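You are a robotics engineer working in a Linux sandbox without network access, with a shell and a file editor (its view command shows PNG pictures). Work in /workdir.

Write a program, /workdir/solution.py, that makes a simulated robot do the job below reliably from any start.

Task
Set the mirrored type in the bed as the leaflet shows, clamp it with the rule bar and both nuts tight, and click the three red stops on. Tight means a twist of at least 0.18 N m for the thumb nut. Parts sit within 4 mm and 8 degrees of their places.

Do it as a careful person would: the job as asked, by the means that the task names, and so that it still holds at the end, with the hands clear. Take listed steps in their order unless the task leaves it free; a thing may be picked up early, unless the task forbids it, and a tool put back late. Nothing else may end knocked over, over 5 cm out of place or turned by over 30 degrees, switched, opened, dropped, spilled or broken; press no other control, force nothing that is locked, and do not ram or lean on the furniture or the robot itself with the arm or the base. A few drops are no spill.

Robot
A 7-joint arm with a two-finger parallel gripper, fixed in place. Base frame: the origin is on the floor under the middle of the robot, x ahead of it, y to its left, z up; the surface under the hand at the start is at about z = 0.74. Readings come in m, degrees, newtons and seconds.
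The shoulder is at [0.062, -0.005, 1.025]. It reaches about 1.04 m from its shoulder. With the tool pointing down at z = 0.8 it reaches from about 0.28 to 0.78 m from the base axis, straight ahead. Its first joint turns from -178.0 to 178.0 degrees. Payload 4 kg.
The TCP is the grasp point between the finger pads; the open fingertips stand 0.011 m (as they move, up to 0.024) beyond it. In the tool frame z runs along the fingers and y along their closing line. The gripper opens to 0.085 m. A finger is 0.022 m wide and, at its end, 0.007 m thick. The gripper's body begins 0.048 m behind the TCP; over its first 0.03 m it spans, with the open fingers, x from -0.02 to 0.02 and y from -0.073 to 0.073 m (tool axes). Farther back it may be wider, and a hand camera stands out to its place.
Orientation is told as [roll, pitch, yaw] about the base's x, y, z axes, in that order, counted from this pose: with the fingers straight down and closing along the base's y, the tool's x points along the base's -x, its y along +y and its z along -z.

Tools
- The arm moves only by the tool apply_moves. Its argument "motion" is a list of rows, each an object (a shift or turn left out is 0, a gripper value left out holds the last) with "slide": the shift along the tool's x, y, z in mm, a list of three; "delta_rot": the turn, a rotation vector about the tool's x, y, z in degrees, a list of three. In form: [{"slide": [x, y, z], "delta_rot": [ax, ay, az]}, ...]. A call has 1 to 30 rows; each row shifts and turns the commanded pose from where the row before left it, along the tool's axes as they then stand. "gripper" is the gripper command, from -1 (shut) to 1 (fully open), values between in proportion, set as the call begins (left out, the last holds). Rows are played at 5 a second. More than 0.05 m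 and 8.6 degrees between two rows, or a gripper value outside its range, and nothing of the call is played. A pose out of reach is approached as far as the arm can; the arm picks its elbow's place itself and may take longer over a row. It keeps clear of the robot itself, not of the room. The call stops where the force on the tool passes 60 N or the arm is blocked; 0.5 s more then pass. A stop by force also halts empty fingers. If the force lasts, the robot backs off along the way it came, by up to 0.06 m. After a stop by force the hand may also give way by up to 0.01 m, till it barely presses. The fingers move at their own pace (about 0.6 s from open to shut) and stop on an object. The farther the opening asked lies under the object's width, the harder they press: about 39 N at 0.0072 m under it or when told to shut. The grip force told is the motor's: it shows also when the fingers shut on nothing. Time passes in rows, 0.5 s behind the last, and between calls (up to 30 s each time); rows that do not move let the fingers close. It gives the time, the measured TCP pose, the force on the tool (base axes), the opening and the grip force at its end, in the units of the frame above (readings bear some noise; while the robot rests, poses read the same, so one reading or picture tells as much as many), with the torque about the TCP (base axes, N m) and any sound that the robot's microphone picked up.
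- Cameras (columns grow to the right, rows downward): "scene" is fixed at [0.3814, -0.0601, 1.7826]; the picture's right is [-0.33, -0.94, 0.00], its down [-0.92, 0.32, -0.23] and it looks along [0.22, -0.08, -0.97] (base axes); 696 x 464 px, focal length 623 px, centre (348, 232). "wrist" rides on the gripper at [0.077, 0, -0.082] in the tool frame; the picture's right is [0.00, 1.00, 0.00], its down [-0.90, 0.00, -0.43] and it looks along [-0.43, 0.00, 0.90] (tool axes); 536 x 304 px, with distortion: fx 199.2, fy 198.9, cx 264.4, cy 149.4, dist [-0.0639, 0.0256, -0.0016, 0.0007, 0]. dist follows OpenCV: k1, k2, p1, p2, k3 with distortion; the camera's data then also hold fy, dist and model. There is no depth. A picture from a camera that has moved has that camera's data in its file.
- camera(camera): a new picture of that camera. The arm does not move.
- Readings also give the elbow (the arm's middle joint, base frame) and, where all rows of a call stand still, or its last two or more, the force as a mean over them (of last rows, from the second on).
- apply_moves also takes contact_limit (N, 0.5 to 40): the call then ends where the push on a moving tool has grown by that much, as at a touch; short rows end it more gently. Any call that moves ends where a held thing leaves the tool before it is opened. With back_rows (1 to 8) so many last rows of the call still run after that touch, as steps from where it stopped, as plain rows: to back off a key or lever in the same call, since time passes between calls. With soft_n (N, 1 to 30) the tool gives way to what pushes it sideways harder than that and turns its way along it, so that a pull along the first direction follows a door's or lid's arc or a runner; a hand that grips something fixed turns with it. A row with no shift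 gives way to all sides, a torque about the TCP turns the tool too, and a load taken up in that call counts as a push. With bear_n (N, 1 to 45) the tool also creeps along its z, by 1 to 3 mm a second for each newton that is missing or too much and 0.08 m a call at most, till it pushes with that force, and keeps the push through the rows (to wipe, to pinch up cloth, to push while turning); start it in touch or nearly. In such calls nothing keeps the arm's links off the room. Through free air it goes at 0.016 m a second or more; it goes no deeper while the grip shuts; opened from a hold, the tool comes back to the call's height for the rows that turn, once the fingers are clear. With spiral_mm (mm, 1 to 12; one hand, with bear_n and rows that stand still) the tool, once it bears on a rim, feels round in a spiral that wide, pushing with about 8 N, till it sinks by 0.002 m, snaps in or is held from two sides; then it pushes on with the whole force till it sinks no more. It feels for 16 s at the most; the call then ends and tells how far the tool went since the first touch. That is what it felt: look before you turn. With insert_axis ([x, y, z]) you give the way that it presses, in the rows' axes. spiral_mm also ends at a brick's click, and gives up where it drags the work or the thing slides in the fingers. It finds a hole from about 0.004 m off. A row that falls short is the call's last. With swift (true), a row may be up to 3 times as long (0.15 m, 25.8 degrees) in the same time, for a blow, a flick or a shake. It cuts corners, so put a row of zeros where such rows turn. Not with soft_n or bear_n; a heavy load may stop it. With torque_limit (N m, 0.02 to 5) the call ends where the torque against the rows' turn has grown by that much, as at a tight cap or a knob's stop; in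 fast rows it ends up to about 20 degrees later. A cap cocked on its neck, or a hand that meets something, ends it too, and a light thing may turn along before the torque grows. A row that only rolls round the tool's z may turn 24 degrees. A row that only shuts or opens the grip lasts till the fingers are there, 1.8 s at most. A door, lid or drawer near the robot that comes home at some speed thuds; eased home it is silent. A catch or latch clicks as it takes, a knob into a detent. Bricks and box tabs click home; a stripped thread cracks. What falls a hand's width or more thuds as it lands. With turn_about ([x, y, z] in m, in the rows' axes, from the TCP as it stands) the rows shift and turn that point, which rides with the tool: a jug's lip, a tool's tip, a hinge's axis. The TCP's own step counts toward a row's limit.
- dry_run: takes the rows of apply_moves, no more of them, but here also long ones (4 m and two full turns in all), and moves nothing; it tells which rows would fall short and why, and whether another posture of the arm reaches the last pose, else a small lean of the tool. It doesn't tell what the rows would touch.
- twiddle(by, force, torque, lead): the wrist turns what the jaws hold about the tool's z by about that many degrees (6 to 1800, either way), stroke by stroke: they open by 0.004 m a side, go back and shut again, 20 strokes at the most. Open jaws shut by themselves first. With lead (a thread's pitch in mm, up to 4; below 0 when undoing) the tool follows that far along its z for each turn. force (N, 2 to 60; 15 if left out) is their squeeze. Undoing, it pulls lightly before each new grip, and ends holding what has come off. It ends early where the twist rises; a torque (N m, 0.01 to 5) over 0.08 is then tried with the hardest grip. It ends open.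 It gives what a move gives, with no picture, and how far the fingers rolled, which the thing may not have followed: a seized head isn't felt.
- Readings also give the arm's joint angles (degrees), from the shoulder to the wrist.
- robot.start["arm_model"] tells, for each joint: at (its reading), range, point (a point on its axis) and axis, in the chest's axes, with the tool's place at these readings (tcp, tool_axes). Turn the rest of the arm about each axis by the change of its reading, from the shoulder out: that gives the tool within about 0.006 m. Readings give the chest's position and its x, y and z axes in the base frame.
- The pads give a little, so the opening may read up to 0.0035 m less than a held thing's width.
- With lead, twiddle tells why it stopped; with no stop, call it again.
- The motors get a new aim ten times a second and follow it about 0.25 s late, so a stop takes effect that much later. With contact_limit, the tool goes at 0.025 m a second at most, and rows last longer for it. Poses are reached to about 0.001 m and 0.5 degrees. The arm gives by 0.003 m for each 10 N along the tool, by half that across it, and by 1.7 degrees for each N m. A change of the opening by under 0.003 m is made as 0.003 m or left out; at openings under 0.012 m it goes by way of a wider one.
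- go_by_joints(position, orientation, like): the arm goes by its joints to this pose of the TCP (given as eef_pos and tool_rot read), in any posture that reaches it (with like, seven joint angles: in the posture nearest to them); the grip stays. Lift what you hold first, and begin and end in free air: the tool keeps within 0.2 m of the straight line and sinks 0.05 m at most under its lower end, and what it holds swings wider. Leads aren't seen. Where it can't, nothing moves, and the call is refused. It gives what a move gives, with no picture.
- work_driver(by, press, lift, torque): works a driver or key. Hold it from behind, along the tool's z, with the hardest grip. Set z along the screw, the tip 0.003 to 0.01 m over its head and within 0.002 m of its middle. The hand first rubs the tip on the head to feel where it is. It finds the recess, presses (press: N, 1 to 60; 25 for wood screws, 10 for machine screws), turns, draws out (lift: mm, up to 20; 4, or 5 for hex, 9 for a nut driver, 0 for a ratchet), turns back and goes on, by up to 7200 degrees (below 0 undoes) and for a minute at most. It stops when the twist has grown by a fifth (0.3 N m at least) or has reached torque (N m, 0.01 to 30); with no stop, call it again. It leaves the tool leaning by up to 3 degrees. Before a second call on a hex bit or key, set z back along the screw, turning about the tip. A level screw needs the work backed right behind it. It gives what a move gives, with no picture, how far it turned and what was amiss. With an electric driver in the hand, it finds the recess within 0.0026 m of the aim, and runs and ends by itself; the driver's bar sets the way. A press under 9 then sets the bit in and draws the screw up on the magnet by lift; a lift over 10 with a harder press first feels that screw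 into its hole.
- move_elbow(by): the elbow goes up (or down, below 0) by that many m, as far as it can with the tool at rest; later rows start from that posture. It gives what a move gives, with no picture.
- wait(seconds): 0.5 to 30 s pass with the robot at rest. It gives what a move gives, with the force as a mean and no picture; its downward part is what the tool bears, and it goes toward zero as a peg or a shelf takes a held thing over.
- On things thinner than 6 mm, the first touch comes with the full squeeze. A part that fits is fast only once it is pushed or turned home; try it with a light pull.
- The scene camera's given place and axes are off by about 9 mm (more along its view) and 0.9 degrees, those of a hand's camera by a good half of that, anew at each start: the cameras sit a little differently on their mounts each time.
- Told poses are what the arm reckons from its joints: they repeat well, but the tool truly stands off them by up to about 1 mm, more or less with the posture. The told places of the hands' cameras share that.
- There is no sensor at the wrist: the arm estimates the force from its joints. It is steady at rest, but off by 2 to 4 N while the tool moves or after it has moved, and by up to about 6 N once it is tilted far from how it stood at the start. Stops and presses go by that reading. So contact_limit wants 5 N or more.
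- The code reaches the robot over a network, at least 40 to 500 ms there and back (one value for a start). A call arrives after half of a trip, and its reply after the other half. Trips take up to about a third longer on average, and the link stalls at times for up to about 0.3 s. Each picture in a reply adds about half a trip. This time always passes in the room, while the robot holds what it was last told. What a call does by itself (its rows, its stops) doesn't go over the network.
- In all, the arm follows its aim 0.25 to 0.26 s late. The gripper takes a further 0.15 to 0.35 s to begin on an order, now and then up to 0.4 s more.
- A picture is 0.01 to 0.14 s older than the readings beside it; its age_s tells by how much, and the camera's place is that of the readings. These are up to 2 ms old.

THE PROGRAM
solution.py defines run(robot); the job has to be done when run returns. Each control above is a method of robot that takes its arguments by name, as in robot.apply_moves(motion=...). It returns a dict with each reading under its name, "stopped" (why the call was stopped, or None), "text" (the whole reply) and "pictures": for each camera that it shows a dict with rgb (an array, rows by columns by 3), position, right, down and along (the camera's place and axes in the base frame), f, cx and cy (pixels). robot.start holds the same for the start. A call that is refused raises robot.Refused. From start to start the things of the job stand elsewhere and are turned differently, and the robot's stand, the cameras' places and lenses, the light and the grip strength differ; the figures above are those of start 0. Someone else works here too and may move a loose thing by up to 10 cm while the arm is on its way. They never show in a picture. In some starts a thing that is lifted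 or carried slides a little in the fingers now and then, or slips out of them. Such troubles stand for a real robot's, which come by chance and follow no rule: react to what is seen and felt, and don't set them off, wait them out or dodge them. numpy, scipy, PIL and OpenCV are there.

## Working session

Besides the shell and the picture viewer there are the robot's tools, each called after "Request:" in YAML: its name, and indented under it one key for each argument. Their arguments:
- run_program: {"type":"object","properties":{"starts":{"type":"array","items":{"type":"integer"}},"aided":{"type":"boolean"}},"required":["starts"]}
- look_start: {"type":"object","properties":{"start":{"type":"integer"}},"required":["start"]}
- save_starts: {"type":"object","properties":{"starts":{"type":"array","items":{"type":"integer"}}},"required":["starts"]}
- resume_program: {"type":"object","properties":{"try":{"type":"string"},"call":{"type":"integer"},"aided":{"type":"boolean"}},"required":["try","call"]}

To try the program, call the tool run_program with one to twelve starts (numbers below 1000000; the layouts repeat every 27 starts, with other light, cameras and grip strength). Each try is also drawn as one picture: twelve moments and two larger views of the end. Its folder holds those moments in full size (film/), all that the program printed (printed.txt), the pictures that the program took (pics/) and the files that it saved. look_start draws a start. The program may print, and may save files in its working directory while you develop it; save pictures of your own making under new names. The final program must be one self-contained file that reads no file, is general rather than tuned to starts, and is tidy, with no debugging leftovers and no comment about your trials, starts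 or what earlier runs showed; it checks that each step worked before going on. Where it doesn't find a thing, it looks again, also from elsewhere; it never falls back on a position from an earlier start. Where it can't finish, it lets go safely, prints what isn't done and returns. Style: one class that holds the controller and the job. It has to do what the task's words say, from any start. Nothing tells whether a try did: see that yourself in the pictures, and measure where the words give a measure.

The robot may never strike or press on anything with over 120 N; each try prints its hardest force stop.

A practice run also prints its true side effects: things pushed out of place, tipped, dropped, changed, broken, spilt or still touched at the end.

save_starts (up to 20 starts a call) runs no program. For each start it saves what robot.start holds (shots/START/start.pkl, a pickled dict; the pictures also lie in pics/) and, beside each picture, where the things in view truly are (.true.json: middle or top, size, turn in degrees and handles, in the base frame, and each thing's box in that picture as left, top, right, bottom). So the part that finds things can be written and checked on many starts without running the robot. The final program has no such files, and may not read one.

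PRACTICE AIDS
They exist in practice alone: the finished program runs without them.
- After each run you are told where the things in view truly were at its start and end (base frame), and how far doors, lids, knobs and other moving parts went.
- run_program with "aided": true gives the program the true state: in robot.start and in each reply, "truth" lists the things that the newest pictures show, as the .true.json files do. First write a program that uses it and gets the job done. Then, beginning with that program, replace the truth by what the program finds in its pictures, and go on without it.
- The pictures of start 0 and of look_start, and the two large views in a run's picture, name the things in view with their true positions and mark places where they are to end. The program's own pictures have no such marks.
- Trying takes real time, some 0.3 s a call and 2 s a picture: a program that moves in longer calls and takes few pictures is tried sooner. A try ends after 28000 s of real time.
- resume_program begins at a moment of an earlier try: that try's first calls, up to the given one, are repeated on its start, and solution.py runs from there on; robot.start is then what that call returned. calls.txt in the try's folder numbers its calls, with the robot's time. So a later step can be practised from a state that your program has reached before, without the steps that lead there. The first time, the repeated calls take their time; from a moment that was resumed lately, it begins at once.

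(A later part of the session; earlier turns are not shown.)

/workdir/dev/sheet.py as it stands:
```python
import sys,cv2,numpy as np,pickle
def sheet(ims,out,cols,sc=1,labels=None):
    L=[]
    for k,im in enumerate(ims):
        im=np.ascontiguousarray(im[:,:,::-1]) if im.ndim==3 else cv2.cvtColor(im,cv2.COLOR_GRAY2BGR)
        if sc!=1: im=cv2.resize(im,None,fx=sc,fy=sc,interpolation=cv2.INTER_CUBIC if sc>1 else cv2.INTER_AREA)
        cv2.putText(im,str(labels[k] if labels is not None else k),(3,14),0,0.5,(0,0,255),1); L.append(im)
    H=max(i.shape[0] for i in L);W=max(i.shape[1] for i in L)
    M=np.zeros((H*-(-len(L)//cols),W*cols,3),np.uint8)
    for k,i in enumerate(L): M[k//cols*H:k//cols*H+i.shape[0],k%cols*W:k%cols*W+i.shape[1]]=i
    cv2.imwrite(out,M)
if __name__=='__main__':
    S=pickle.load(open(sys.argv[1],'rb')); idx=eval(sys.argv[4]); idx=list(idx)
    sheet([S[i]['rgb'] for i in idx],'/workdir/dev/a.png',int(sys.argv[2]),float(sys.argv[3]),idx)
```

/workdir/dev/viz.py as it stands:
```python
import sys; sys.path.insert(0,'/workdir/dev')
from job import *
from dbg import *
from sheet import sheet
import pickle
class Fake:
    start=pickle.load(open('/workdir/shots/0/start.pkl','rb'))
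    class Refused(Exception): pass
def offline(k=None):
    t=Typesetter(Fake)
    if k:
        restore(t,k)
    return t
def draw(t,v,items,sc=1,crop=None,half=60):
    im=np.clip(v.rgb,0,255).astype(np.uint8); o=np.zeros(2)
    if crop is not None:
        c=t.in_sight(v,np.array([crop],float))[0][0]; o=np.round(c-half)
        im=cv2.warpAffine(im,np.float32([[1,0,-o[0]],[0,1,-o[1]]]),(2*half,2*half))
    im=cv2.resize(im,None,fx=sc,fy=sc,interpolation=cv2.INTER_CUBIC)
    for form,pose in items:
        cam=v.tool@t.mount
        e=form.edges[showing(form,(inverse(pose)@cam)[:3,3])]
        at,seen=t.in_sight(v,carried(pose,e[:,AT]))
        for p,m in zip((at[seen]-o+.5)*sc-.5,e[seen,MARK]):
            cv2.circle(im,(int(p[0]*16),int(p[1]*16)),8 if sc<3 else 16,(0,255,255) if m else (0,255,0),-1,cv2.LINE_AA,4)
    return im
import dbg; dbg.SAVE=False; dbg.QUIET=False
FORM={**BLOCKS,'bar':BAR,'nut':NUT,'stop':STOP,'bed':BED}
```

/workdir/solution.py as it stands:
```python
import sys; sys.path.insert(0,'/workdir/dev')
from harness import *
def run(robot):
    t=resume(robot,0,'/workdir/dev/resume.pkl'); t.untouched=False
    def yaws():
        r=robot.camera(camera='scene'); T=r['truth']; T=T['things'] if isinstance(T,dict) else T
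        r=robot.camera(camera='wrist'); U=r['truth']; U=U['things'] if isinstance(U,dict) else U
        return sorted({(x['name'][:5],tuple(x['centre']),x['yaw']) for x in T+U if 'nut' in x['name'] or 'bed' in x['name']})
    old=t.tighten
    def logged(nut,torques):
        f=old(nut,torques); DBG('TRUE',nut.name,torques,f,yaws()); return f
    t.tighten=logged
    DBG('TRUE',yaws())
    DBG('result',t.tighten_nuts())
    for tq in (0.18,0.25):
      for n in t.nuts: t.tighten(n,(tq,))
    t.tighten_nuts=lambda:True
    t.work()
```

```bash
cd /workdir/dev/src; cat e_find.py
```

```text
    # ------------------------------------------------------------------------------------ finding

    def overview(self):
        """Finds the bed and its board from high up."""
        level = self.table + BOARD_THICKNESS
        for heading, height in ((90, 400), (270, 400), (180, 450)):
            views = [view for y in (-80, 160) for view in self.look_at((600, y, self.table), height, heading)]
            if views and all([
                    self.locate(self.bed, turn(Z, np.arange(0, 180, 3)), views, (550, 50, level + BED_THICKNESS), (180, 280)),
                    self.locate(self.board, turn(Z, np.arange(-12, 13, 1.5)), views, (610, 50, level), (120, 280))]):
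                return views
        raise RuntimeError("the bed was not found")

    def locate(self, thing, turns, views, middle, span, form=None):
        """Finds a big thing that stands on the level, within a window round the middle."""
        form = form or thing.form
        (scores, poses), = self.search([(form, frame(place=middle) @ turns)], views, np.array(middle, float), span, 4)
        fit = self.fit(form, poses[scores.argmax()], views, (8, 8, 3, 0.5, 0.5, 3), (6, 4, 3, 2))
        DBG('locate', form.kind, step_of(fit.pose).round(1), round(fit.share, 2), fit.count)
        thing.pose = fit.pose
        return fit.share > 0.3

    def calibrate(self):
        """Fits the camera's mount and the bed's pose together, to views from all round."""
        views = [view for heading, distance, slant in ((90, 200, 15), (140, 230, 35), (180, 190, 10), (220, 230, 35),
                                                       (270, 200, 15), (320, 260, 20), (40, 260, 20))
                 for view in self.look_at(self.bed.pose[:3, 3], distance, heading, slant)]
        fits = []
        for flip in (0, 180):
            self.mount, pose = MOUNT, self.bed.pose @ turn(Z, flip)
            for reach in (14, 10, 7, 5, 3, 2, 1.5):
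                matches = [self.match(BED_RIM if reach > 6 else BED, pose, view, reach) for view in views]
                pose = self.adjust(pose, matches, self.bed.pose @ turn(Z, flip), (10, 10, 5, 0.3, 0.3, 5), reach / 3, True)
            fits.append((self.judge(BED, pose, views), self.mount))
        fit, self.mount = max(fits, key=lambda pair: pair[0].mark_share)
        DBG('calib', len(views), step_of(fit.pose).round(2), step_of(inverse(MOUNT) @ self.mount).round(2),
            [(round(f.share, 2), round(f.mark_share, 2)) for f, _ in fits], views=views)
        self.bed.pose = fit.pose
        self.table = fit.pose[2, 3] - BED_THICKNESS - BOARD_THICKNESS
        return views

    def sweep(self, reach=440, distance=215):
        """Pictures of the whole work area, from two sides."""
        x, y = self.board.pose[:2, 3]
        return [view for heading, way in ((90, 1), (270, -1)) for offset in np.arange(-reach, reach + 1, 110)
                for view in self.look_at((x + 20 * way, y + way * offset, self.table), distance, heading)]

    def find_surroundings(self, views):
        level = shift(*self.board.pose[:2, 3], self.table + BOARD_THICKNESS) @ turn(Z, bearing(self.board.pose[:3, 0]))
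        self.board.pose = self.fit(BOARD, level, views, (8, 8, 0.01, 0.01, 0.01, 2), (9, 6, 4, 2), [self.bed]).pose
        self.locate(self.leaflet, turn(Z, np.arange(-21, 22, 3)) @ turn(Y, -LEAFLET_LEAN), views,
                    self.board.pose[:3, 3] + (250, 0, -3), (90, 260), LEAFLET_FOOT)
        fit = self.fit(LEAFLET, self.leaflet.pose, views, (5, 5, 5, 2, 3, 2), (9, 6, 4, 2))
        DBG('leaflet', step_of(fit.pose).round(1), round(fit.share, 2), fit.count, step_of(self.board.pose))
        self.leaflet.pose = fit.pose

    def level_at(self, points):
        """The height of the table, the board, the bed or the forme under each point."""
        levels = np.full(points.shape[:-1], self.table)
        floors = [(self.board, 0), (self.bed, 0), (self.bar, BAR_THICKNESS), *((block, 23) for block in self.blocks)]
        for thing, top in floors:
            if thing is self.board or thing is self.bed or thing.seat is not None:
                over = (abs(carried(inverse(thing.pose), points)[..., :2]) < thing.form.boxes[0, 1, :2] + 0.5).all(-1)
                levels = np.where(over, thing.pose[2, 3] + top, levels)
        return levels

    def mosaic(self, views, middle, half):
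        """Maps a level window: gives its points, its colours, and how much edges of all directions crowd there."""
        steps = (np.array(half) / 1.5).astype(int)
        points = middle + 1.5 * np.dstack(np.meshgrid(*[np.arange(-n, n + 1) for n in (*steps, 0)], indexing="ij"))
        colour = crowd = total = 0
        for view in views:
            patch, known = self.from_above(view, middle, steps, 1.5)
            shade = np.log(cv2.GaussianBlur(patch, (0, 0), 0.7) + 40)
            rows, columns = (cv2.Sobel(shade, cv2.CV_32F, *order) / 8 for order in ((0, 1), (1, 0)))
            a, b, c = (rows * rows).mean(2), (rows * columns).mean(2), (columns * columns).mean(2)
            sharp = known * (a + c) / ((a + c) ** 2 + 0.03 ** 4)
            a, b, c, seen = (cv2.GaussianBlur(np.float32(m), (0, 0), 4.7) for m in (a * sharp, b * sharp, c * sharp, known))
            ray = points - (view.tool @ self.mount)[:3, 3]
            weight = known * seen ** 4 * (ray[..., 2] ** 2 / (ray ** 2).sum(-1)) ** 2
            crowd += weight * ((a + c) / 2 - np.hypot((a - c) / 2, b))
            colour, total = colour + weight[..., None] * patch, total + weight
        total = total + 0.05
        free = carried(inverse(self.leaflet.pose), points)
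        free = (free[..., 2] > 12) | (abs(free[..., 1]) > 230)
        return points, free[..., None] * colour / total[..., None], free * crowd / total

    def best_views(self, views, point, count=4):
        """The views that show a point largest, spread over several sides."""
        round_it = point + 22 * np.array([X, Y, -X, -Y])
        rays = np.array([(view.tool @ self.mount)[:3, 3] - point for view in views])
        distance = np.linalg.norm(rays, axis=1)
        worth = np.array([self.in_sight(view, round_it)[1].mean() ** 3 for view in views]) / distance ** 2
        chosen = []
        while len(chosen) < count and worth.max() > 1e-6:
            chosen.append(worth.argmax())
            worth = worth * np.clip(np.linalg.norm(rays / distance[:, None] - rays[chosen[-1]] / distance[chosen[-1]], axis=1), 0, 0.7)
        return [views[k] for k in chosen]

    def ways_to_lie(self, form, point):
        """The poses in which a part may rest over a point: flat on each level there, or tilted over a step."""
        ring = np.c_[circle(24, 24), np.zeros(24)]
        levels = self.level_at(point + ring)
        yaws = turn(Z, np.arange(0, 180 if len(form.spins) > 1 else 360, 7.5))
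        turns = np.concatenate([rest[None] if len(form.spins) > 2 and rest[2, 2] > 0.9 else
                                (yaws if rest[2, 2] > 0.9 else turn(Z, np.arange(0, 360, 10))) @ rest
                                for rest in form.rests[:3 if self.untouched else None]])
        poses = [laid(form, turns, *point[:2], level) for level in self.table + np.unique(np.round(levels - self.table))]
        uphill = (levels - levels.mean()) @ ring
        if np.ptp(levels) > 1 and uphill.any():
            axis = np.cross(uphill / np.linalg.norm(uphill), Z)
            poses += [laid(form, turn(axis, tilt) @ turns, *point[:2], levels.min() + (form.kind == "nut") * 0.1 * tilt)
                      for tilt in (14, 26, 38, 52)[:3 + (form.kind == "nut")]]
        return np.concatenate(poses)

    def identify(self, forms, point, views, span=16):
        """Fits each of the shapes to whatever lies near a point; gives the fits, the best first."""
        middle = np.r_[point[:2], self.level_at(point[None])[0] + 13]
        views = self.best_views(views, middle)
        if not views:
            return []
        results = self.search([(form, self.ways_to_lie(form, middle)) for form in forms], views, middle, (span, span), 2)
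        fits = []
        for form, (scores, poses) in zip(forms, results):
            tried, best = [], max(rival.max() for other, (rival, _) in zip(forms, results) if other.kind == form.kind)
            for k in np.argsort(-scores)[:30]:
                if len(tried) < (4 if scores[k] > 0.85 * best else 1) and scores[k] > 0.55 * best and all(
                        np.linalg.norm(step_of(inverse(pose) @ poses[k])) > 25 for pose in tried):
                    tried.append(poses[k])
            fits += [self.fit(form, pose, views) for pose in tried]
        fits += [self.fit(fit.form, fit.pose, views, reaches=(6, 5, 4, 3, 2, 1.5))
                 for fit in sorted(fits, key=lambda fit: -fit.proof)[:5]]
        return sorted(fits, key=lambda fit: -fit.proof)

    def find_bar(self, views, points, colour):
        """Looks for the bar where a strip of its size is yellowest."""
        yellow = np.float32(np.log((colour[::2, ::2, 1] + 15) / (colour[::2, ::2, 2] + 15)))
        yellow = np.clip(yellow - np.percentile(yellow, 80), 0, 0.5)
        across, along = np.mgrid[-36:37, -36:37] * 3
        strips = [np.float32((abs(across * np.cos(a) + along * np.sin(a)) < 105) & (abs(along * np.cos(a) - across * np.sin(a)) < 17))
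                  for a in np.radians(np.arange(0, 180, 4))]
        scores = np.array([cv2.filter2D(yellow, -1, strip / strip.sum(), borderType=cv2.BORDER_CONSTANT) for strip in strips])
        step, row, column = np.unravel_index(scores.argmax(), scores.shape)
        point = points[2 * row, 2 * column]
        slopes, rises = ((-3, 0, 3), (0, 9, 17)) if self.untouched else ((-12, -6, 0, 6, 12), (0, 9, 21, 30, 40))
        yaws, rolls, pitches = grid(4 * step + np.arange(-6, 7, 1.5), np.arange(-40, 41, 10), slopes)
        turns = turn(Z, yaws) @ turn(Y, pitches) @ turn(X, rolls)
        poses = np.concatenate([laid(BAR, turns, *point[:2], self.table + rise) for rise in rises])
        views = [view for end in (-70, 70) for view in self.best_views(views, point + end * turn(Z, 4 * step)[:3, 0], 3)]
        (scores, poses), = self.search([(BAR, poses)], views, point, (20, 20), 2.5)
        fits = [self.fit(BAR, poses[k], views, (8, 5, 5, 15, 4, 4), (5, 4, 3, 2, 1.5)) for k in np.argsort(-scores)[:6]]
        return max(fits, key=lambda fit: fit.proof)

    def hue_fits(self, fit, views):
        """Whether the colour where a fit puts a part is that part's: red, grey or wooden."""
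        spots = middle_of(fit.form, fit.pose) + 0.6 * (carried(fit.pose, fit.form.corners) - middle_of(fit.form, fit.pose))
        colours = [sampled(view.rgb, at[None])[0][seen] for view in views for at, seen in [self.in_sight(view, spots)]]
        red, green, blue = np.log(np.concatenate(colours).mean(0) + 15)
        fit.hue = np.round([red - green, red - blue], 2)
        return fit.form.kind == ("stop" if red - green > 0.45 else "block" if red - blue > 0.2 else "nut")

    def recognise(self, forms, point, views):
        """The believable fits of the shapes at a point, the best first."""
        views = self.best_views(views, point)
        return [fit for fit in self.identify(forms, point, views) if fit.share > 0.45 and self.hue_fits(fit, views)]

    def loose(self):
        return [part for part in self.parts if part.seat is None and part is not self.held]

    def lose(self, part):
        if part.pose is not None:
            part.last_seen = middle_of(part.form, part.pose)
        part.pose, part.way_known, part.seat = None, False, None

    def take_stock(self, views, middle, half):
        """Checks the loose parts that the views show, then looks for the missing ones in a window."""
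        for part in [part for part in self.loose() if part.pose is not None]:
            fit = self.fit(part.form, part.pose, self.best_views(views, middle_of(part.form, part.pose)) or views[:1],
                           screens=self.things(but=[part]))
            if fit.count > 0.8 * len(part.form.edges):
                part.pose = fit.pose
                if fit.share < 0.5:
                    DBG('gone', part.name, fit=fit)
                    self.lose(part)
        points, colour, crowd = self.mosaic(views, np.r_[middle[:2], self.table + 16], half)

        def covered(things):
            return np.any([(abs(carried(inverse(thing.pose), points) - thing.form.middle)
                            < np.ptp(thing.form.corners, axis=0) / 2 + 12).all(-1) for thing in things], axis=0)

        if self.bar.pose is None:
            fit = self.find_bar(views, points, colour)
            DBG('bar', fit=fit)
            self.bar.pose = fit.pose if fit.share > 0.5 else None
        crowd[covered(part for part in self.loose() if part.pose is not None)] = 0
        crowd[covered(self.seated())] *= 0.5
        crowd[self.level_at(points) > self.board.pose[2, 3]] *= 0.3 if self.untouched else 0.7
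        crowd = cv2.GaussianBlur(crowd, (0, 0), 3)
        small = [part for part in self.loose() if part is not self.bar]
        forms = list({id(part.form): part.form for part in small}.values())
        for _ in range(40):
            if crowd.max() < 0.05 or all(part.pose is not None for part in small):
                break
            point, peak = points[np.unravel_index(crowd.argmax(), crowd.shape)], crowd.max()
            crowd[np.linalg.norm(points - point, axis=-1) < 14] = 0
            fits = self.recognise(forms, point, views)
            if fits and fits[0].share > 0.55 and fits[0].form.kind == "block" and not self.is_plain(fits):
                DBG('doubt', fits=fits[:3])
                fits = self.recognise(forms, middle_of(fits[0].form, fits[0].pose), self.inspect(fits[0]) or views)
            DBG('peak', point.round(), round(peak, 3), fits=fits[:2])
            missing = [part for part in small if part.pose is None]
            if fits and fits[0].form.kind == "block" and self.is_plain(fits):
                missing = [part for part in small if part.form is fits[0].form]
            fits = [fit for fit in fits if fit.share > 0.55 and fit.proof > 0.8 * fits[0].proof
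                    and any(part.form is fit.form for part in missing) and self.lies_free(fit)]
            if fits:
                next(part for part in missing if part.form is fits[0].form).pose = fits[0].pose
                crowd[covered(fits[:1])] = 0

    def seek(self, part):
        """Looks for a missing part: first round where it was, then everywhere."""
        if part.pose is None and part.last_seen is not None:
            spot = np.r_[part.last_seen[:2], self.table]
            views = [view for heading, slant in ((90, 12), (180, 25), (270, 12)) for view in self.look_at(spot, 270, heading, slant)]
            DBG('seek', part.name, spot, views=views, state=state(self))
            if views:
                self.take_stock(views, spot, (250, 250) if part is self.bar else (150, 150))
        for reach, distance in ((440, 215), (550, 260)):
            if part.pose is None:
                self.take_stock(self.sweep(reach, distance), self.board.pose[:3, 3] + (25, 0, 0), (330, reach + 80))
        if part.pose is None:
            raise RuntimeError(f"the {part.name} was not found")

    @staticmethod
    def is_plain(fits):
        """Whether the best fit of a block is good and well ahead of any other block or way round."""
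        rivals = [fit.proof for fit in fits if fit.form is not fits[0].form or min(
            np.linalg.norm(step_of(inverse(fits[0].pose @ spin) @ fit.pose)[3:]) for spin in fit.form.spins) > 45]
        return fits[0].share > 0.6 and fits[0].mark_share > 0.55 and max(rivals, default=0) < 0.9 * fits[0].proof

    def lies_free(self, fit):
        """Whether a fit has a place of its own, on or just over what lies there."""
        others = self.things(but=[self.board, self.leaflet])
        low = carried(fit.pose, fit.form.corners)[:, 2].min() - self.level_at(middle_of(fit.form, fit.pose)[None])[0]
        return self.clearance(fit.pose[None], fit.form.boxes, others).min() > -5 and low < 15

    def inspect(self, thing):
        """Close pictures of a thing, from two sides of its z axis if that points sideways."""
        middle, axis = middle_of(thing.form, thing.pose), thing.pose[:3, 2]
        aims = [(bearing(-axis) + side, 45) for side in (-25, 25)] if lean(axis) > 50 else [(120, 20), (240, 20)]
        return [view for heading, slant in [*aims, (aims[0][0] + 100, 15)]
                for view in self.look_at(middle, 140, heading, slant)]

    def bore_darkness(self, pose, views):
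        """How much darker than its rim the middle of a stop's foot, and of its top, looks; None if unseen."""
        ends = []
        for z, way in ((0, -1), (STOP_HEIGHT, 1)):
            spots = carried(pose, np.c_[np.vstack([circle(1.2, 8), circle(5, 16)]), np.full(24, z)])
            shades = []
            for view in views:
                ray = (view.tool @ self.mount)[:3, 3] - spots.mean(0)
                at, seen = self.in_sight(view, spots)
                if seen.all() and way * pose[:3, 2] @ ray > 0.4 * np.linalg.norm(ray):
                    red = sampled(view.rgb, at[None])[0, :, 0] + 10
                    shades.append(1 - red[:8].mean() / np.median(red[8:]))
            ends.append(np.mean(shades) if shades else None)
        return ends

    def find_bore(self, stop):
        """Turns a stop's pose so that its foot is the end with the bore."""
        middle, axis = middle_of(STOP, stop.pose), stop.pose[:3, 2]
        views = []
        for aside in (0, 35):
            aims = [(180, 10)] if abs(axis[2]) > 0.7 else [(bearing(axis) + aside + end, 50) for end in (0, 180)]
            views += [view for heading, slant in aims for view in self.look_at(middle, 130, heading, slant)]
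            fit = self.fit(STOP, stop.pose, views) if views else None
            if not fit or fit.share < 0.5:
                return self.lose(stop)
            foot, top = (0.2 if end is None else end for end in self.bore_darkness(fit.pose, views))
            DBG('bore', foot, top, fit=fit, views=views)
            if abs(foot - top) > 0.1:
                break
        stop.pose = fit.pose if foot > top else fit.pose @ shift(z=STOP_HEIGHT) @ turn(X, 180)
        stop.way_known = True
```

```bash
cd /workdir/dev/src; cat f_hand.py; cat ../dbg.py ../res.py
```

```text
    # ----------------------------------------------------------------------------------- handling

    def ease(self, tools, width, spare, things):
        """What each tool pose costs when jaws that are open by so much spare close on a width there."""
        flat = tools.reshape(-1, 4, 4)
        cost = np.where(flat[:, 2, 2] < -0.33, (flat[:, 2, 2] + 1) ** 2, np.inf)
        for back, boxes in ((0, np.vstack([hand_boxes(width + spare), hand_boxes(width)[:2]])),
                            (25, hand_boxes(width + spare))):
            live = np.flatnonzero(cost < np.inf)
            if len(live):
                gap = self.clearance(flat[live] @ shift(z=-back), boxes, things)
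                pads = np.delete(gap, np.s_[4:13], 1).min(1)
                rest = gap[:, 4:13].min(1)
                cost[live] += np.where((pads > 1) & (rest > 3), np.exp(1 - pads) + np.exp((3 - rest) / 4), np.inf)
            live = np.flatnonzero(cost < np.inf)
            if len(live):
                cost[live] += 0.5 * self.postures(flat[live] @ shift(z=-1.8 * back))[1]
        return cost.reshape(tools.shape[:-2])

    def holds(self, part, straight):
        """The best ways to take a part where it lies, for each pair of its faces and each opening of the jaws."""
        form, middle, things = part.form, middle_of(part.form, part.pose), self.things(but=[part])
        if len(form.spins) > 2:
            part.pose = part.pose @ turn(Z, bearing(part.pose[2, :3]))
        inward = np.cross(middle * (1, 1, 0), Z) / np.hypot(*middle[:2])
        # The jaws square up a part that they meet a little askew.
        askew = np.array([0] if straight or form is STOP else [0, 6, 12])
        starts = (frame(place=middle) @ turn(inward, askew) @ frame(place=-middle))[:, None] @ part.pose @ form.spins
        starts, askew = starts.reshape(-1, 4, 4), np.repeat(askew, len(form.spins))[:, None]
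        holds = []
        for ways, spare in itertools.product(grasps(form, straight), (14, 8)):
            tools = starts[:, None] @ ways.poses
            costs = self.ease(tools, ways.width, spare, things) + ways.costs + (askew + 14 - spare) / 4
            unsure = (costs < np.inf) & (askew > 0)
            if unsure.any():
                meets = self.clearance(tools[unsure], hand_boxes(ways.width + spare), [part]).min(1) < 0.5
                costs[unsure] += np.where(meets, np.inf, 0)
            good = [k for k in np.argsort(costs.min(0))[:300] if costs[:, k].min() < np.inf]
            if good:
                holds.append(Record(width=ways.width, opening=ways.width + spare, poses=ways.poses[good],
                                    tools=tools[costs.argmin(0)[good], good], costs=costs.min(0)[good]))
        return holds

    def plan(self, part, holds, seats):
        """The best of the holds by which a part can also be put in one of the seats, if there is one."""
        best = None
        for hold in holds:
            if not best or hold.costs[0] < best.cost:
                costs = self.ease(seats[:, None] @ hold.poses, hold.width, 8, self.things(but=[part])) + hold.costs
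                seat, way = np.unravel_index(costs.argmin(), costs.shape)
                if costs.min() < (best.cost if best else np.inf):
                    best = Record(cost=costs.min(), seat=seats[seat], width=hold.width, opening=hold.opening,
                                  grip=inverse(hold.poses[way]), tool=hold.tools[way])
        return best

    def free_spots(self, part, rests, count):
        """For the level places in easy reach that have the most room: the poses in which a part fits there."""
        x, y = grid(self.board.pose[0, 3] + np.arange(-195, 100, 15), self.board.pose[1, 3] + np.arange(-390, 391, 15))
        spots = np.c_[x, y, np.zeros(len(x))]
        reach = min(np.ptp(part.form.corners, axis=0).max() / 2 + 10, 50)
        levels = self.level_at(spots[:, None] + np.c_[np.vstack([circle(reach, 16), circle(reach / 2, 8)]), np.zeros(24)])
        spots[:, 2] = levels.max(1)
        room = np.full(len(spots), 110.0)
        for thing in self.things(but=[part, self.board]):
            for low, high in thing.form.boxes:
                local = carried(inverse(thing.pose), spots)
                room = np.minimum(room, np.linalg.norm(local - np.clip(local, low, high), axis=1))
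        worth = (room - 0.3 * np.maximum(abs(np.hypot(x, y) - 560) - 60, 0) - 15 * (spots[:, 2] == self.table)
                 - 0.08 * np.linalg.norm(spots - part.pose[:3, 3], axis=1))
        worth[(np.ptp(levels, axis=1) > 1) | (room < reach + 5)] = -np.inf
        turns = np.array([turn(Z, yaw) @ rest for rest in rests for yaw in range(0, 360, 20)])
        while count and len(turns) and worth.max() > -np.inf:
            spot = spots[worth.argmax()]
            seats = laid(part.form, turns, *spot)
            fits = self.clearance(shift(z=9) @ seats, part.form.boxes, self.things(but=[part])).min(1) > 8
            worth[np.linalg.norm(spots - spot, axis=1) < (70 if fits.any() else 20)] = -np.inf
            if fits.any():
                count -= 1
                yield seats[fits]

    def plan_upright(self, part, holds):
        plans = (self.plan(part, holds, seats) for seats in self.free_spots(part, part.form.rests[:1], 3))
        return next(filter(None, plans), None)

    def plan_regrasp(self, part):
        """A way to put a part down upright in easy reach, or else so that it can be set upright from there."""
        holds, pose = self.holds(part, False), part.pose
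        plan, detours = self.plan_upright(part, holds), []
        if plan:
            return plan
        for seats in self.free_spots(part, part.form.rests[1:3], 3):
            plans = filter(None, (self.plan(part, holds, some) for some in np.array_split(seats, min(len(seats), 8))))
            for plan in sorted(plans, key=lambda plan: plan.cost)[:3]:
                part.pose = plan.seat
                onward = self.plan_upright(part, self.holds(part, False))
                part.pose = pose
                if onward:
                    return plan
                detours.append(plan)
        return detours[0] if detours else None

    def last_look(self, part):
        """Looks at a part from just over it; gives how far it lies off, or None if it is not as thought."""
        view, others = self.picture(), self.things(but=[part])
        guesses = [(part.form, part.pose)]
        if part.form.kind == "block" and lean(part.pose[:3, 2]) < 45:
            guesses += [(block.form, part.pose @ turn(Z, spin)) for block in self.blocks if block.seat is None
                        for spin in (0, 180)[block is part:3 - len(block.form.spins)]]
        fit, *rivals = [self.fit(form, pose, [view], (1.5, 1.5, 1.5, 3, 3, 3), screens=others) for form, pose in guesses]
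        offset = (middle_of(part.form, fit.pose) - middle_of(part.form, part.pose)) * (1, 1, 0)
        DBG('hover', part.name, step_of(inverse(part.pose) @ fit.pose), round(max([r.proof for r in rivals], default=0), 1), fit=fit, views=[view])
        confirmed = part.last_seen is not None and np.linalg.norm(middle_of(part.form, part.pose) - part.last_seen) < 3
        least, lead = (0.3, 1.2) if confirmed else (0.5, 0.3)
        if fit.share < least or any(rival.proof > fit.proof + lead for rival in rivals) or np.linalg.norm(offset) > 4:
            return self.lose(part)
        if part.form is STOP and (self.bore_darkness(fit.pose, [view])[1] or 0) > 0.3:
            part.way_known = False
            return None
        if np.linalg.norm(step_of(inverse(part.pose) @ fit.pose)[3:]) > 4:
            part.pose = fit.pose
            return None
        return offset

    def pick(self, part, plan):
        """Takes a part as planned; tells whether it is in the hand."""
        self.set_opening(plan.opening)
        if not self.travel(plan.tool @ shift(z=-45), [plan.tool]):
            DBG('no way')
            return False
        offset = self.last_look(part)
        if offset is None:
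            return False
        tool = frame(place=offset) @ plan.tool
        self.move(tool @ shift(z=-24))
        self.move(tool, 5, contact_limit=9)
        self.untouched = False
        miss = step_of(inverse(tool) @ self.tool)
        if np.linalg.norm(miss[:3]) < 2.5:
            self.set_opening(0)
            DBG('closed', miss, round(self.opening, 1), plan.width)
            if abs(self.opening + 1 - plan.width) < 3:
                slid = (inverse(self.tool) @ tool)[:3, 3] * (1, 0, 1)
                self.held, self.held_width, self.grip = part, plan.width, frame(place=slid) @ plan.grip
                if self.nudge(12 * Z, 6):
                    self.nudge(25 * Z, 15)
                return self.still_held()
            self.set_opening(plan.opening)
        DBG('missed', miss, self.reply['stopped'])
        self.move(self.tool @ shift(z=-45))
        self.lose(part)
        return False

    def still_held(self):
        if self.held and abs(self.opening + 1 - self.held_width) > 3.5:
            DBG('dropped', self.held.name, self.opening, self.reply['stopped'])
            self.held.pose = self.tool @ self.grip
            self.lose(self.held)
            self.held = None
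        return self.held is not None

    def see_held(self, view, give):
        """Measures how the part sits in the jaws, where it may have slid; tells whether it was seen."""
        pose = view.tool @ self.grip
        fit = self.fit(self.held.form, pose, [view], give)
        if fit.share < 0.6:
            slides = [view.tool @ shift(x, 0, z) @ turn(Y, pitch) @ self.grip
                      for x, z, pitch in zip(*grid((-4, 0, 4), (0, 4, 8), (-12, 0, 12)))]
            best = max((self.fit(fit.form, pose, [view], give) for pose in slides), key=lambda fit: fit.proof)
            fit = best if best.proof > fit.proof + 0.5 else fit
        DBG('held', step_of(inverse(pose) @ fit.pose), fit=fit, views=[view], grip=self.grip)
        if fit.share > 0.4:
            self.grip = inverse(view.tool) @ fit.pose
        return fit.share > 0.4

    def let_go(self):
        """Opens the jaws a little and draws the hand back."""
        part, self.held = self.held, None
        part.pose = self.tool @ self.grip
        self.set_opening(self.held_width + 8)
        self.move(self.tool @ shift(z=-15), 6)
        self.move(self.tool @ shift(z=-25))

    def lower(self, height):
        """Goes straight down till the tool is at a height or meets something; gives how far it is still above."""
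        for _ in range(3):
            before = self.tool[2, 3]
            if self.nudge((height - 0.8 - before) * Z, 3, contact_limit=6) or before - self.tool[2, 3] < 0.8:
                break
            if self.tool[2, 3] < height + 1 or not self.still_held():
                break
            self.nudge(0.5 * Z)
        return self.tool[2, 3] - height

    def put_down(self, seat):
        """Sets the held part down on a free spot; tells whether the hand is empty."""
        arrived = self.travel(shift(z=30) @ seat @ inverse(self.grip), [seat @ inverse(self.grip)])
        if self.still_held() and arrived:
            self.see_held(self.picture(), (2, 2, 2, 4, 4, 4))
            tool = seat @ inverse(self.grip)
            self.move(shift(z=8) @ tool)
            above = self.lower(tool[2, 3])
            DBG('put', round(above, 1), self.force)
            if self.still_held() and above < 5:
                part = self.held
                self.let_go()
                part.pose = shift(*(part.pose - seat)[:2, 3]) @ seat
                if 5 < lean(seat[:3, 2]) < 45:
                    self.lose(part)
        return not self.still_held()

    def set_aside(self):
        """Frees the hand: puts down what it holds, as it holds it, wherever there is room."""
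        part = self.held
        up = (self.tool @ self.grip)[2, :3]
        rest = max(part.form.rests, key=lambda rest: rest[2, :3] @ up + 0.3 * rest[2, 2])
        for seats in self.free_spots(part, [rest], 4):
            costs = self.ease(shift(z=1.5) @ seats @ inverse(self.grip), self.held_width, 8, self.things())
            if costs.min() < np.inf and self.put_down(seats[costs.argmin()]):
                return
        self.lower(self.table)
        if self.still_held():
            self.let_go()
            self.lose(part)

    def fetch(self, part, seat):
        """Gets a part into the hand so that it can go to its seat in the bed; gives that seat, spun to suit."""
        for _ in range(12):
            self.seek(part)
            if part.form is STOP and not part.way_known:
                self.find_bore(part)
                continue
            plan = self.plan(part, self.holds(part, True), self.bed.pose @ seat @ part.form.spins)
            if plan:
                if self.pick(part, plan):
                    return inverse(self.bed.pose) @ plan.seat
                continue
            plan = self.plan_regrasp(part)
            DBG('regrasp', part.name, plan and (round(plan.cost, 1), plan.width, lean(-plan.tool[:3, 2]).round(), plan.seat[:3, 3].round(), lean(plan.seat[:3, 2]).round()))
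            if not plan:
                self.make_room(part)
            elif self.pick(part, plan) and not self.put_down(plan.seat):
                self.set_aside()
        raise RuntimeError(f"the {part.name} could not be taken")

    def make_room(self, part):
        """Moves away the nearest loose neighbour of a part that the jaws can't get at."""
        others = [other for other in self.loose() if other is not part and other.pose is not None]
        for other in sorted(others, key=lambda other: self.clearance(part.pose[None], part.form.boxes, [other]).min())[:1]:
            plan = self.plan_regrasp(other)
            if plan and self.pick(other, plan) and not self.put_down(plan.seat):
                self.set_aside()
        self.lose(part)

import pickle,numpy as np,time,copy,sys
np.set_printoptions(suppress=True,linewidth=200,precision=2)
SAVE=True; QUIET=True
def pack(v):
    v=copy.copy(v); v.rgb=v.rgb.astype(np.uint8); return v
def unpack(v):
    v=copy.copy(v); v.rgb=v.rgb.astype(np.float32); return v
def names():
    j=sys.modules['job']; N={id(f):n for n,f in j.BLOCKS.items()}; N.update({id(j.BAR):'bar',id(j.NUT):'nut',id(j.STOP):'stop',id(j.BED):'bed'}); return N
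def desc(f):
    j=sys.modules['job']
    return '%s %s y%.0f t%.0f p%.1f s%.2f m%.2f n%d%s'%(names()[id(f.form)],j.middle_of(f.form,f.pose).round(1),j.bearing(f.pose[:3,0]),j.lean(f.pose[:3,2]),f.proof,f.share,f.mark_share,f.count,' h%s'%f.hue if hasattr(f,'hue') else '')
def DBG(*a,**k):
    ex=[]
    if 'fit' in k: f=k.pop('fit'); ex.append(desc(f)); k['form']=names()[id(f.form)]; k['pose']=f.pose
    if 'fits' in k: ex.append(' | '.join(desc(f) for f in k.pop('fits')))
    if a:
        if QUIET:
            with open('dbg.txt','a') as f: print(*a,*ex,file=f)
        else: print(*a,*ex,flush=True)
    if k and SAVE:
        if 'views' in k: k['views']=[pack(v) for v in k['views']]
        with open('log.pkl','ab') as f: pickle.dump((a,k),f)
def load(path):
    out=[]
    with open(path+'/log.pkl','rb') as f:
        while True:
            try: a,k=pickle.load(f)
            except EOFError: break
            if 'views' in k: k['views']=[unpack(v) for v in k['views']]
            out.append((a,k))
    return out
def state(t):
    return dict(mount=t.mount,bed=t.bed.pose,board=t.board.pose,leaflet=t.leaflet.pose,table=t.table,parts=[(p.pose,p.seat,p.way_known) for p in t.parts],held=[i for i,p in enumerate(t.parts) if p is t.held],grip=t.grip)
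def restore(t,k):
    t.mount=k['mount']; t.bed.pose=k['bed']; t.board.pose=k['board']; t.leaflet.pose=k['leaflet']; t.table=k['bed'][2,3]-21
    for p,a in zip(t.parts,k.get('parts',[])): p.pose,p.seat,p.way_known=a if len(a)==3 else (a[0],None,False)
    if k.get('held'): t.held=t.parts[k['held'][0]]; t.grip=k['grip']
# usage: res.py run 'DONE name' -> writes solution.py to resume there, prints the call number
import sys,pickle
from viz import *
run,tag=sys.argv[1],sys.argv[2]
L=load('/workdir/runs/'+run)
a,k=[(a,k) for a,k in L if 'state' in k and ' '.join(map(str,a)).startswith(tag)][-1]
pickle.dump(k['state'],open('/workdir/dev/resume.pkl','wb'))
T=[x for x in a if isinstance(x,float)][-1]
calls=[l.split() for l in open(f'/workdir/runs/{run}/calls.txt')]
print([c for c in calls if abs(float(c[1])-T)<0.06])
open('/workdir/solution.py','w').write(f"import sys; sys.path.insert(0,'/workdir/dev')\nfrom harness import *\ndef run(robot):\n    t=resume(robot,0,'/workdir/dev/resume.pkl'); t.untouched=False; t.work()\n")
```

```bash
cd /workdir/runs; grep -h '^held' 018_*/dbg.txt | sed 's/np.float[0-9]*//g; s/array//' | awk '{for(i=1;i<=NF;i++) if($i ~ /^s0\./) print substr($i,2), $0}' | sort -n | head -14 | cut -c1-170; echo; grep -H '^sits' 018_*/dbg.txt 019_*/dbg.txt | awk '{for(i=1;i<=NF;i++) if($i ~ /^s0\./) print substr($i,2), $0}' | sort -n | head -8 | cut -c1-190; echo;  grep -H '^calib' 018_*/dbg.txt | sed 's/np.float[0-9]*//g; s/array//' | cut -c1-200
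```

```text
0.46 held [ 0.27  0.03 -0.94 -0.36 -1.49  1.29] N [412.5 379.2 780.7] y121 t2 p2.7 s0.46 m0.32 n138
0.48 held [-0.06 -0.14 -0.3   0.05 -1.04  0.  ] I [639.2 100.6 795.6] y90 t1 p2.5 s0.48 m0.32 n87
0.49 held [ 0.23 -0.09 -0.14  0.04 -1.84  0.02] I [590.6  50.1 794. ] y90 t2 p2.7 s0.49 m0.33 n94
0.52 held [ 0.2   0.05 -0.28  0.04  0.41 -0.07] L [566.5 154.8 795.2] y-90 t1 p3.0 s0.52 m0.44 n97
0.53 held [-0.31  0.25 -0.52 -0.07  1.48 -0.03] G [638.6 120.3 793.7] y-90 t2 p3.3 s0.53 m0.38 n116
0.54 held [-0.41 -0.02 -0.37 -0.09  0.57 -0.11] W [517.1  78.1 793.5] y-90 t0 p4.1 s0.54 m0.49 n174
0.55 held [-0.28  0.02 -0.29  0.02  0.82 -0.01] W [568.2 128.8 794.7] y-90 t1 p4.2 s0.55 m0.42 n171
0.56 held [ 0.09 -0.04 -0.26  0.01 -0.95  0.  ] I [589.4 101.5 795.1] y90 t1 p3.4 s0.56 m0.41 n94
0.56 held [ 0.18  0.26 -0.16 -0.08  0.94 -0.02] H [ 638.7 -106.8  793.5] y-90 t1 p3.8 s0.56 m0.43 n123
0.56 held [ 0.52  0.13 -0.27 -0.01 -1.18 -0.01] N [590.5  30.2 793.5] y-90 t1 p4.0 s0.56 m0.47 n139
0.56 held [-0.04  0.01 -0.09 -0.03  2.14  0.02] moon [517.5 121.8 795.6] y-90 t2 p3.3 s0.56 m0.63 n82
0.56 held [-0.2   0.12 -0.08 -0.09  1.67  0.06] I [ 639.9 -148.4  793.4] y-89 t2 p3.3 s0.56 m0.49 n91
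0.56 held [-0.25 -0.11 -0.27  0.03  0.65 -0.01] I [487.9 120.4 794.2] y7 t1 p3.4 s0.56 m0.51 n95
0.57 held [ 0.23  0.05 -0.57 -0.02 -0.85  0.02] W [496.  169.1 793.9] y177 t1 p4.5 s0.57 m0.47 n171

0.41 018_start100/dbg.txt:sits first nut [-0.43 -0.44  0.02  0.05  1.27  0.18] nut [553.1 -19.  773.9] y45 t1 p1.8 s0.41 m0.00 n80
0.42 018_start83/dbg.txt:sits first nut [-0.13 -0.59  0.11 -1.35  0.08 -0.4 ] nut [602.8  32.3 774.1] y-75 t1 p1.9 s0.42 m0.00 n80
0.52 018_start100/dbg.txt:sits second nut [ 0.55 -0.61 -0.29  1.2   1.16  0.29] nut [554.4 165.9 773.2] y60 t2 p2.6 s0.52 m0.01 n62
0.52 018_start83/dbg.txt:sits second nut [-0.24  0.37 -0.44 -0.47 -0.26  0.25] nut [603.5 216.8 773.4] y-45 t1 p2.6 s0.52 m0.00 n62
0.53 018_start100/dbg.txt:sits I [ 0.    0.17  0.22 -0.89  0.43  0.17] I [588.9  50.6 767.9] y90 t1 p3.4 s0.53 m0.79 n114
0.53 018_start100/dbg.txt:sits second nut [ 0.12  0.17 -0.33  0.02  0.13  0.35] nut [553.4 165.9 773.2] y60 t0 p2.7 s0.53 m0.01 n62
0.55 018_start100/dbg.txt:sits second nut [ 0.66 -0.7  -0.28 -0.07  0.42  0.11] nut [554.4 165.9 773.2] y60 t1 p2.8 s0.55 m0.01 n62
0.55 018_start82/dbg.txt:sits first nut [-0.13  0.91  0.19 -1.   -0.45 -0.26] nut [553.2  32.3 772.7] y-90 t1 p3.1 s0.55 m0.04 n81

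018_start100/dbg.txt:calib 7 [553.18  74.2  761.4   -0.08   0.04 -90.15] [ 3.18  2.25  0.08  0.05 -0.15 -0.08] [((0.57), (0.02)), ((0.68), (0.62))]
018_start102/dbg.txt:calib 7 [ 603.26 -125.02  761.11   -0.01   -0.02  -89.81] [-6.64  2.33  9.93  0.08 -0.15 -0.25] [((0.63), (0.01)), ((0.75), (0.69))]
018_start82/dbg.txt:calib 7 [552.39 124.64 760.01   0.01   0.06 -90.19] [-2.86 -2.81 -4.63  0.42  0.24  0.44] [((0.67), (0.02)), ((0.8), (0.76))]
018_start83/dbg.txt:calib 7 [603.57 124.89 761.77   0.04   0.   -90.11] [ 4.52 -0.58 -2.58  0.24  0.52 -0.07] [((0.57), (0.03)), ((0.69), (0.66))]
018_start84/dbg.txt:calib 7 [484.04 118.98 760.49  -0.01  -0.05   8.23] [ 1.45  0.71  3.66  0.18 -0.04 -0.21] [((0.74), (0.76)), ((0.62), (0.01))]
018_start85/dbg.txt:calib 7 [562.1   39.23 762.62   0.04   0.04  99.57] [ 3.49 -2.62 -0.08  0.13 -0.02  0.25] [((0.83), (0.78)), ((0.7), (0.05))]
018_start87/dbg.txt:calib 7 [ 461.01   27.63  760.81    0.06    0.06 -114.62] [ 0.82 -0.06 -0.94 -0.23 -0.19  0.63] [((0.64), (0.03)), ((0.76), (0.78))]
018_start90/dbg.txt:calib 7 [ 508.09  159.    761.1    -0.03    0.04 -172.37] [-0.25 -5.95 -4.9   0.1  -0.59  0.38] [((0.68), (0.01)), ((0.81), (0.78))]
018_start91/dbg.txt:calib 7 [534.8  -48.11 759.77   0.01   0.05   1.09] [-0.11 -0.72 -4.01 -0.14  0.56 -0.12] [((0.76), (0.75)), ((0.63), (0.05))]
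018_start93/dbg.txt:calib 7 [553.06 124.84 761.01  -0.01  -0.01 -90.17] [ 0.33  2.97  6.98 -0.05 -0.18  0.36] [((0.69), (0.07)), ((0.81), (0.74))]
018_start95/dbg.txt:calib 7 [491.26 134.03 760.7    0.33   0.12 177.65] [ 3.46  4.61 -1.34 -0.92 -0.    0.03] [((0.78), (0.81)), ((0.65), (0.02))]
018_start98/dbg.txt:calib 7 [458.99 124.01 761.29  -0.05  -0.01 -39.02] [ 3.69  5.85  8.75 -0.83 -0.16 -0.07] [((0.61), (0.02)), ((0.72), (0.72))]
```

```bash
cd /workdir/dev; cat viz.py | head -50; cat harness.py; grep -n 'sits.*nut\|twiddle\|DONE' ../runs/018_start91/dbg.txt | tail -32 | sed 's/np.float[0-9]*//g; s/array//' | cut -c1-170
```

```text
import sys; sys.path.insert(0,'/workdir/dev')
from job import *
from dbg import *
from sheet import sheet
import pickle
class Fake:
    start=pickle.load(open('/workdir/shots/0/start.pkl','rb'))
    class Refused(Exception): pass
def offline(k=None):
    t=Typesetter(Fake)
    if k:
        restore(t,k)
    return t
def draw(t,v,items,sc=1,crop=None,half=60):
    im=np.clip(v.rgb,0,255).astype(np.uint8); o=np.zeros(2)
    if crop is not None:
        c=t.in_sight(v,np.array([crop],float))[0][0]; o=np.round(c-half)
        im=cv2.warpAffine(im,np.float32([[1,0,-o[0]],[0,1,-o[1]]]),(2*half,2*half))
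    im=cv2.resize(im,None,fx=sc,fy=sc,interpolation=cv2.INTER_CUBIC)
    for form,pose in items:
        cam=v.tool@t.mount
        e=form.edges[showing(form,(inverse(pose)@cam)[:3,3])]
        at,seen=t.in_sight(v,carried(pose,e[:,AT]))
        for p,m in zip((at[seen]-o+.5)*sc-.5,e[seen,MARK]):
            cv2.circle(im,(int(p[0]*16),int(p[1]*16)),8 if sc<3 else 16,(0,255,255) if m else (0,255,0),-1,cv2.LINE_AA,4)
    return im
import dbg; dbg.SAVE=False; dbg.QUIET=False
FORM={**BLOCKS,'bar':BAR,'nut':NUT,'stop':STOP,'bed':BED}
import sys; sys.path.insert(0,'/workdir/dev')
from job import *
from dbg import *
import pickle
class Proxy:
    def __init__(s,robot,start):
        s._r=robot; s.start=dict(pickle.load(open(f'/workdir/shots/{start}/start.pkl','rb'))); s.start.update({k:v for k,v in robot.start.items() if k!='chest position'})
    def __getattr__(s,n): return getattr(s._r,n)
def resume(robot,start,path):
    t=Typesetter(Proxy(robot,start)); restore(t,pickle.load(open(path,'rb'))); return t
def keep(t,name): pickle.dump(state(t),open('/workdir/dev/'+name,'wb')); print('kept',name,t.reply['time_s'])
def where(t,tag=''):
    P=inverse(t.bed.pose)@t.tool@t.grip
    print(tag,step_of(P),'F',t.bed.pose[:3,:3].T@t.force,'T',t.reply['wrist_torque'],'w%.1f'%t.opening,(t.reply['stopped'] or '')[:60],t.reply['time_s'],flush=True)
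def tail(t): print('   >>',' / '.join(l for l in t.reply['text'].split('\n') if l.split(':')[0] not in ('time_s','eef_pos','tool_rot','ft_force','wrist_torque','grip_width','grip_force','joint angles','elbow','chest position','chest axes',"joints allow a turn about the tool's z of")))
def take(t,p,seat):
    for _ in range(3):
        pl=t.plan(p,t.bed.pose@seat@p.form.spins,np.zeros(len(p.form.spins)),True)
        if t.pick(p,pl): return pl
        if p.pose is None:
            v=t.look_at(p.last_seen,260,90)+t.look_at(p.last_seen,260,200)+t.look_at(p.last_seen,260,270); t.take_stock(v,p.last_seen,(130,130))
139:DONE moon 820.8
162:DONE rule bar 903.0
168:twiddle 1080 0.3 [91.83  0.69 36.14] 1010.0 None None
169:twiddle 898.0 0.3 [91.84  1.1  35.44] 898.0 None None
170:sits first nut [-0.05 -0.28  0.12  0.65 -0.29 -0.01] nut [629.4 -46.6 774.6] y91 t1 p3.4 s0.58 m0.18 n79
171:DONE first nut 1066.7
177:twiddle 1080 0.3 [-92.15  -0.76  37.06] 901.0 None None
178:twiddle 1007.0 0.3 [-92.26  -1.05  35.66] 900.0 None None
179:twiddle 107.0 0.3 [-92.46  -0.85  35.66] 107.0 None None
180:sits second nut [-0.19  0.8   0.23  0.63 -0.98 -0.61] nut [445.  -50.7 774.3] y136 t1 p4.1 s0.66 m0.24 n79
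181:DONE second nut 1255.4
182:sits first nut [ 0.96  0.26  0.32 -0.02  0.34  0.01] nut [629.  -45.4 774.7] y91 t0 p4.9 s0.74 m0.29 n79
183:twiddle 540 0.225 [91.71  1.   33.17] 390.0 the twist at the wrist rose to the torque asked for None
184:sits second nut [-0.32  0.02  0.29 -0.31  0.71  0.31] nut [445.4 -50.2 774.3] y136 t1 p4.4 s0.69 m0.22 n79
185:twiddle 540 0.225 [-91.85  -0.26  33.06] 181.0 the twist at the wrist rose to the torque asked for None
186:sits first nut [ 0.87 -0.   -0.13 -0.75  1.08 -0.26] nut [629.2 -45.4 774.3] y91 t1 p4.0 s0.65 m0.16 n76
187:twiddle 540 0.45 [92.02  1.6  33.57] 133.0 the twist at the wrist rose to the torque asked for None
188:sits second nut [-0.36 -0.3   0.01  0.29  0.72  0.27] nut [445.7 -50.  774. ] y136 t1 p4.4 s0.69 m0.19 n79
189:twiddle 540 0.45 [-91.55  -0.06  33.56] 223.0 the twist at the wrist rose to the torque asked for None
190:sits first nut [ 0.72 -0.08 -0.16 -0.54  1.07 -0.41] nut [629.3 -45.5 774.3] y91 t1 p3.7 s0.62 m0.08 n74
191:twiddle 540 0.45 [92.39  0.19 32.87] 213.0 the twist at the wrist rose to the torque asked for None
192:sits second nut [ 0.18 -0.82  0.05 -0.12  0.65  0.21] nut [445.7 -49.2 774.1] y136 t1 p4.6 s0.71 m0.24 n79
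193:twiddle 540 0.45 [-92.04   0.35  33.47] 1.0 the twist at the wrist rose to the torque asked for None
194:sits first nut [ 0.24 -0.37 -0.06 -0.21  0.6  -0.38] nut [629.6 -46.  774.4] y91 t1 p4.2 s0.67 m0.14 n79
195:twiddle 540 0.45 [91.9   0.4  33.97] 48.0 the twist at the wrist rose to the torque asked for None
196:sits second nut [ 0.17 -0.62 -0.    0.01  0.55  0.25] nut [445.6 -49.4 774. ] y136 t1 p4.3 s0.68 m0.21 n79
197:twiddle 540 0.45 [-92.13   0.85  33.47] 1.0 the twist at the wrist rose to the torque asked for None
212:DONE first stop 1616.2
227:DONE second stop 1716.9
251:DONE third stop 1852.2
263:sits first nut [-0.14  0.33  0.77 -1.59  0.33  0.21] nut [629.5 -46.5 775.1] y92 t2 p7.2 s0.72 m0.39 n210
264:sits second nut [-0.08 -0.57  0.6  -0.39  0.46  0.12] nut [446.4 -50.3 774.3] y136 t1 p8.4 s0.77 m0.21 n241
```

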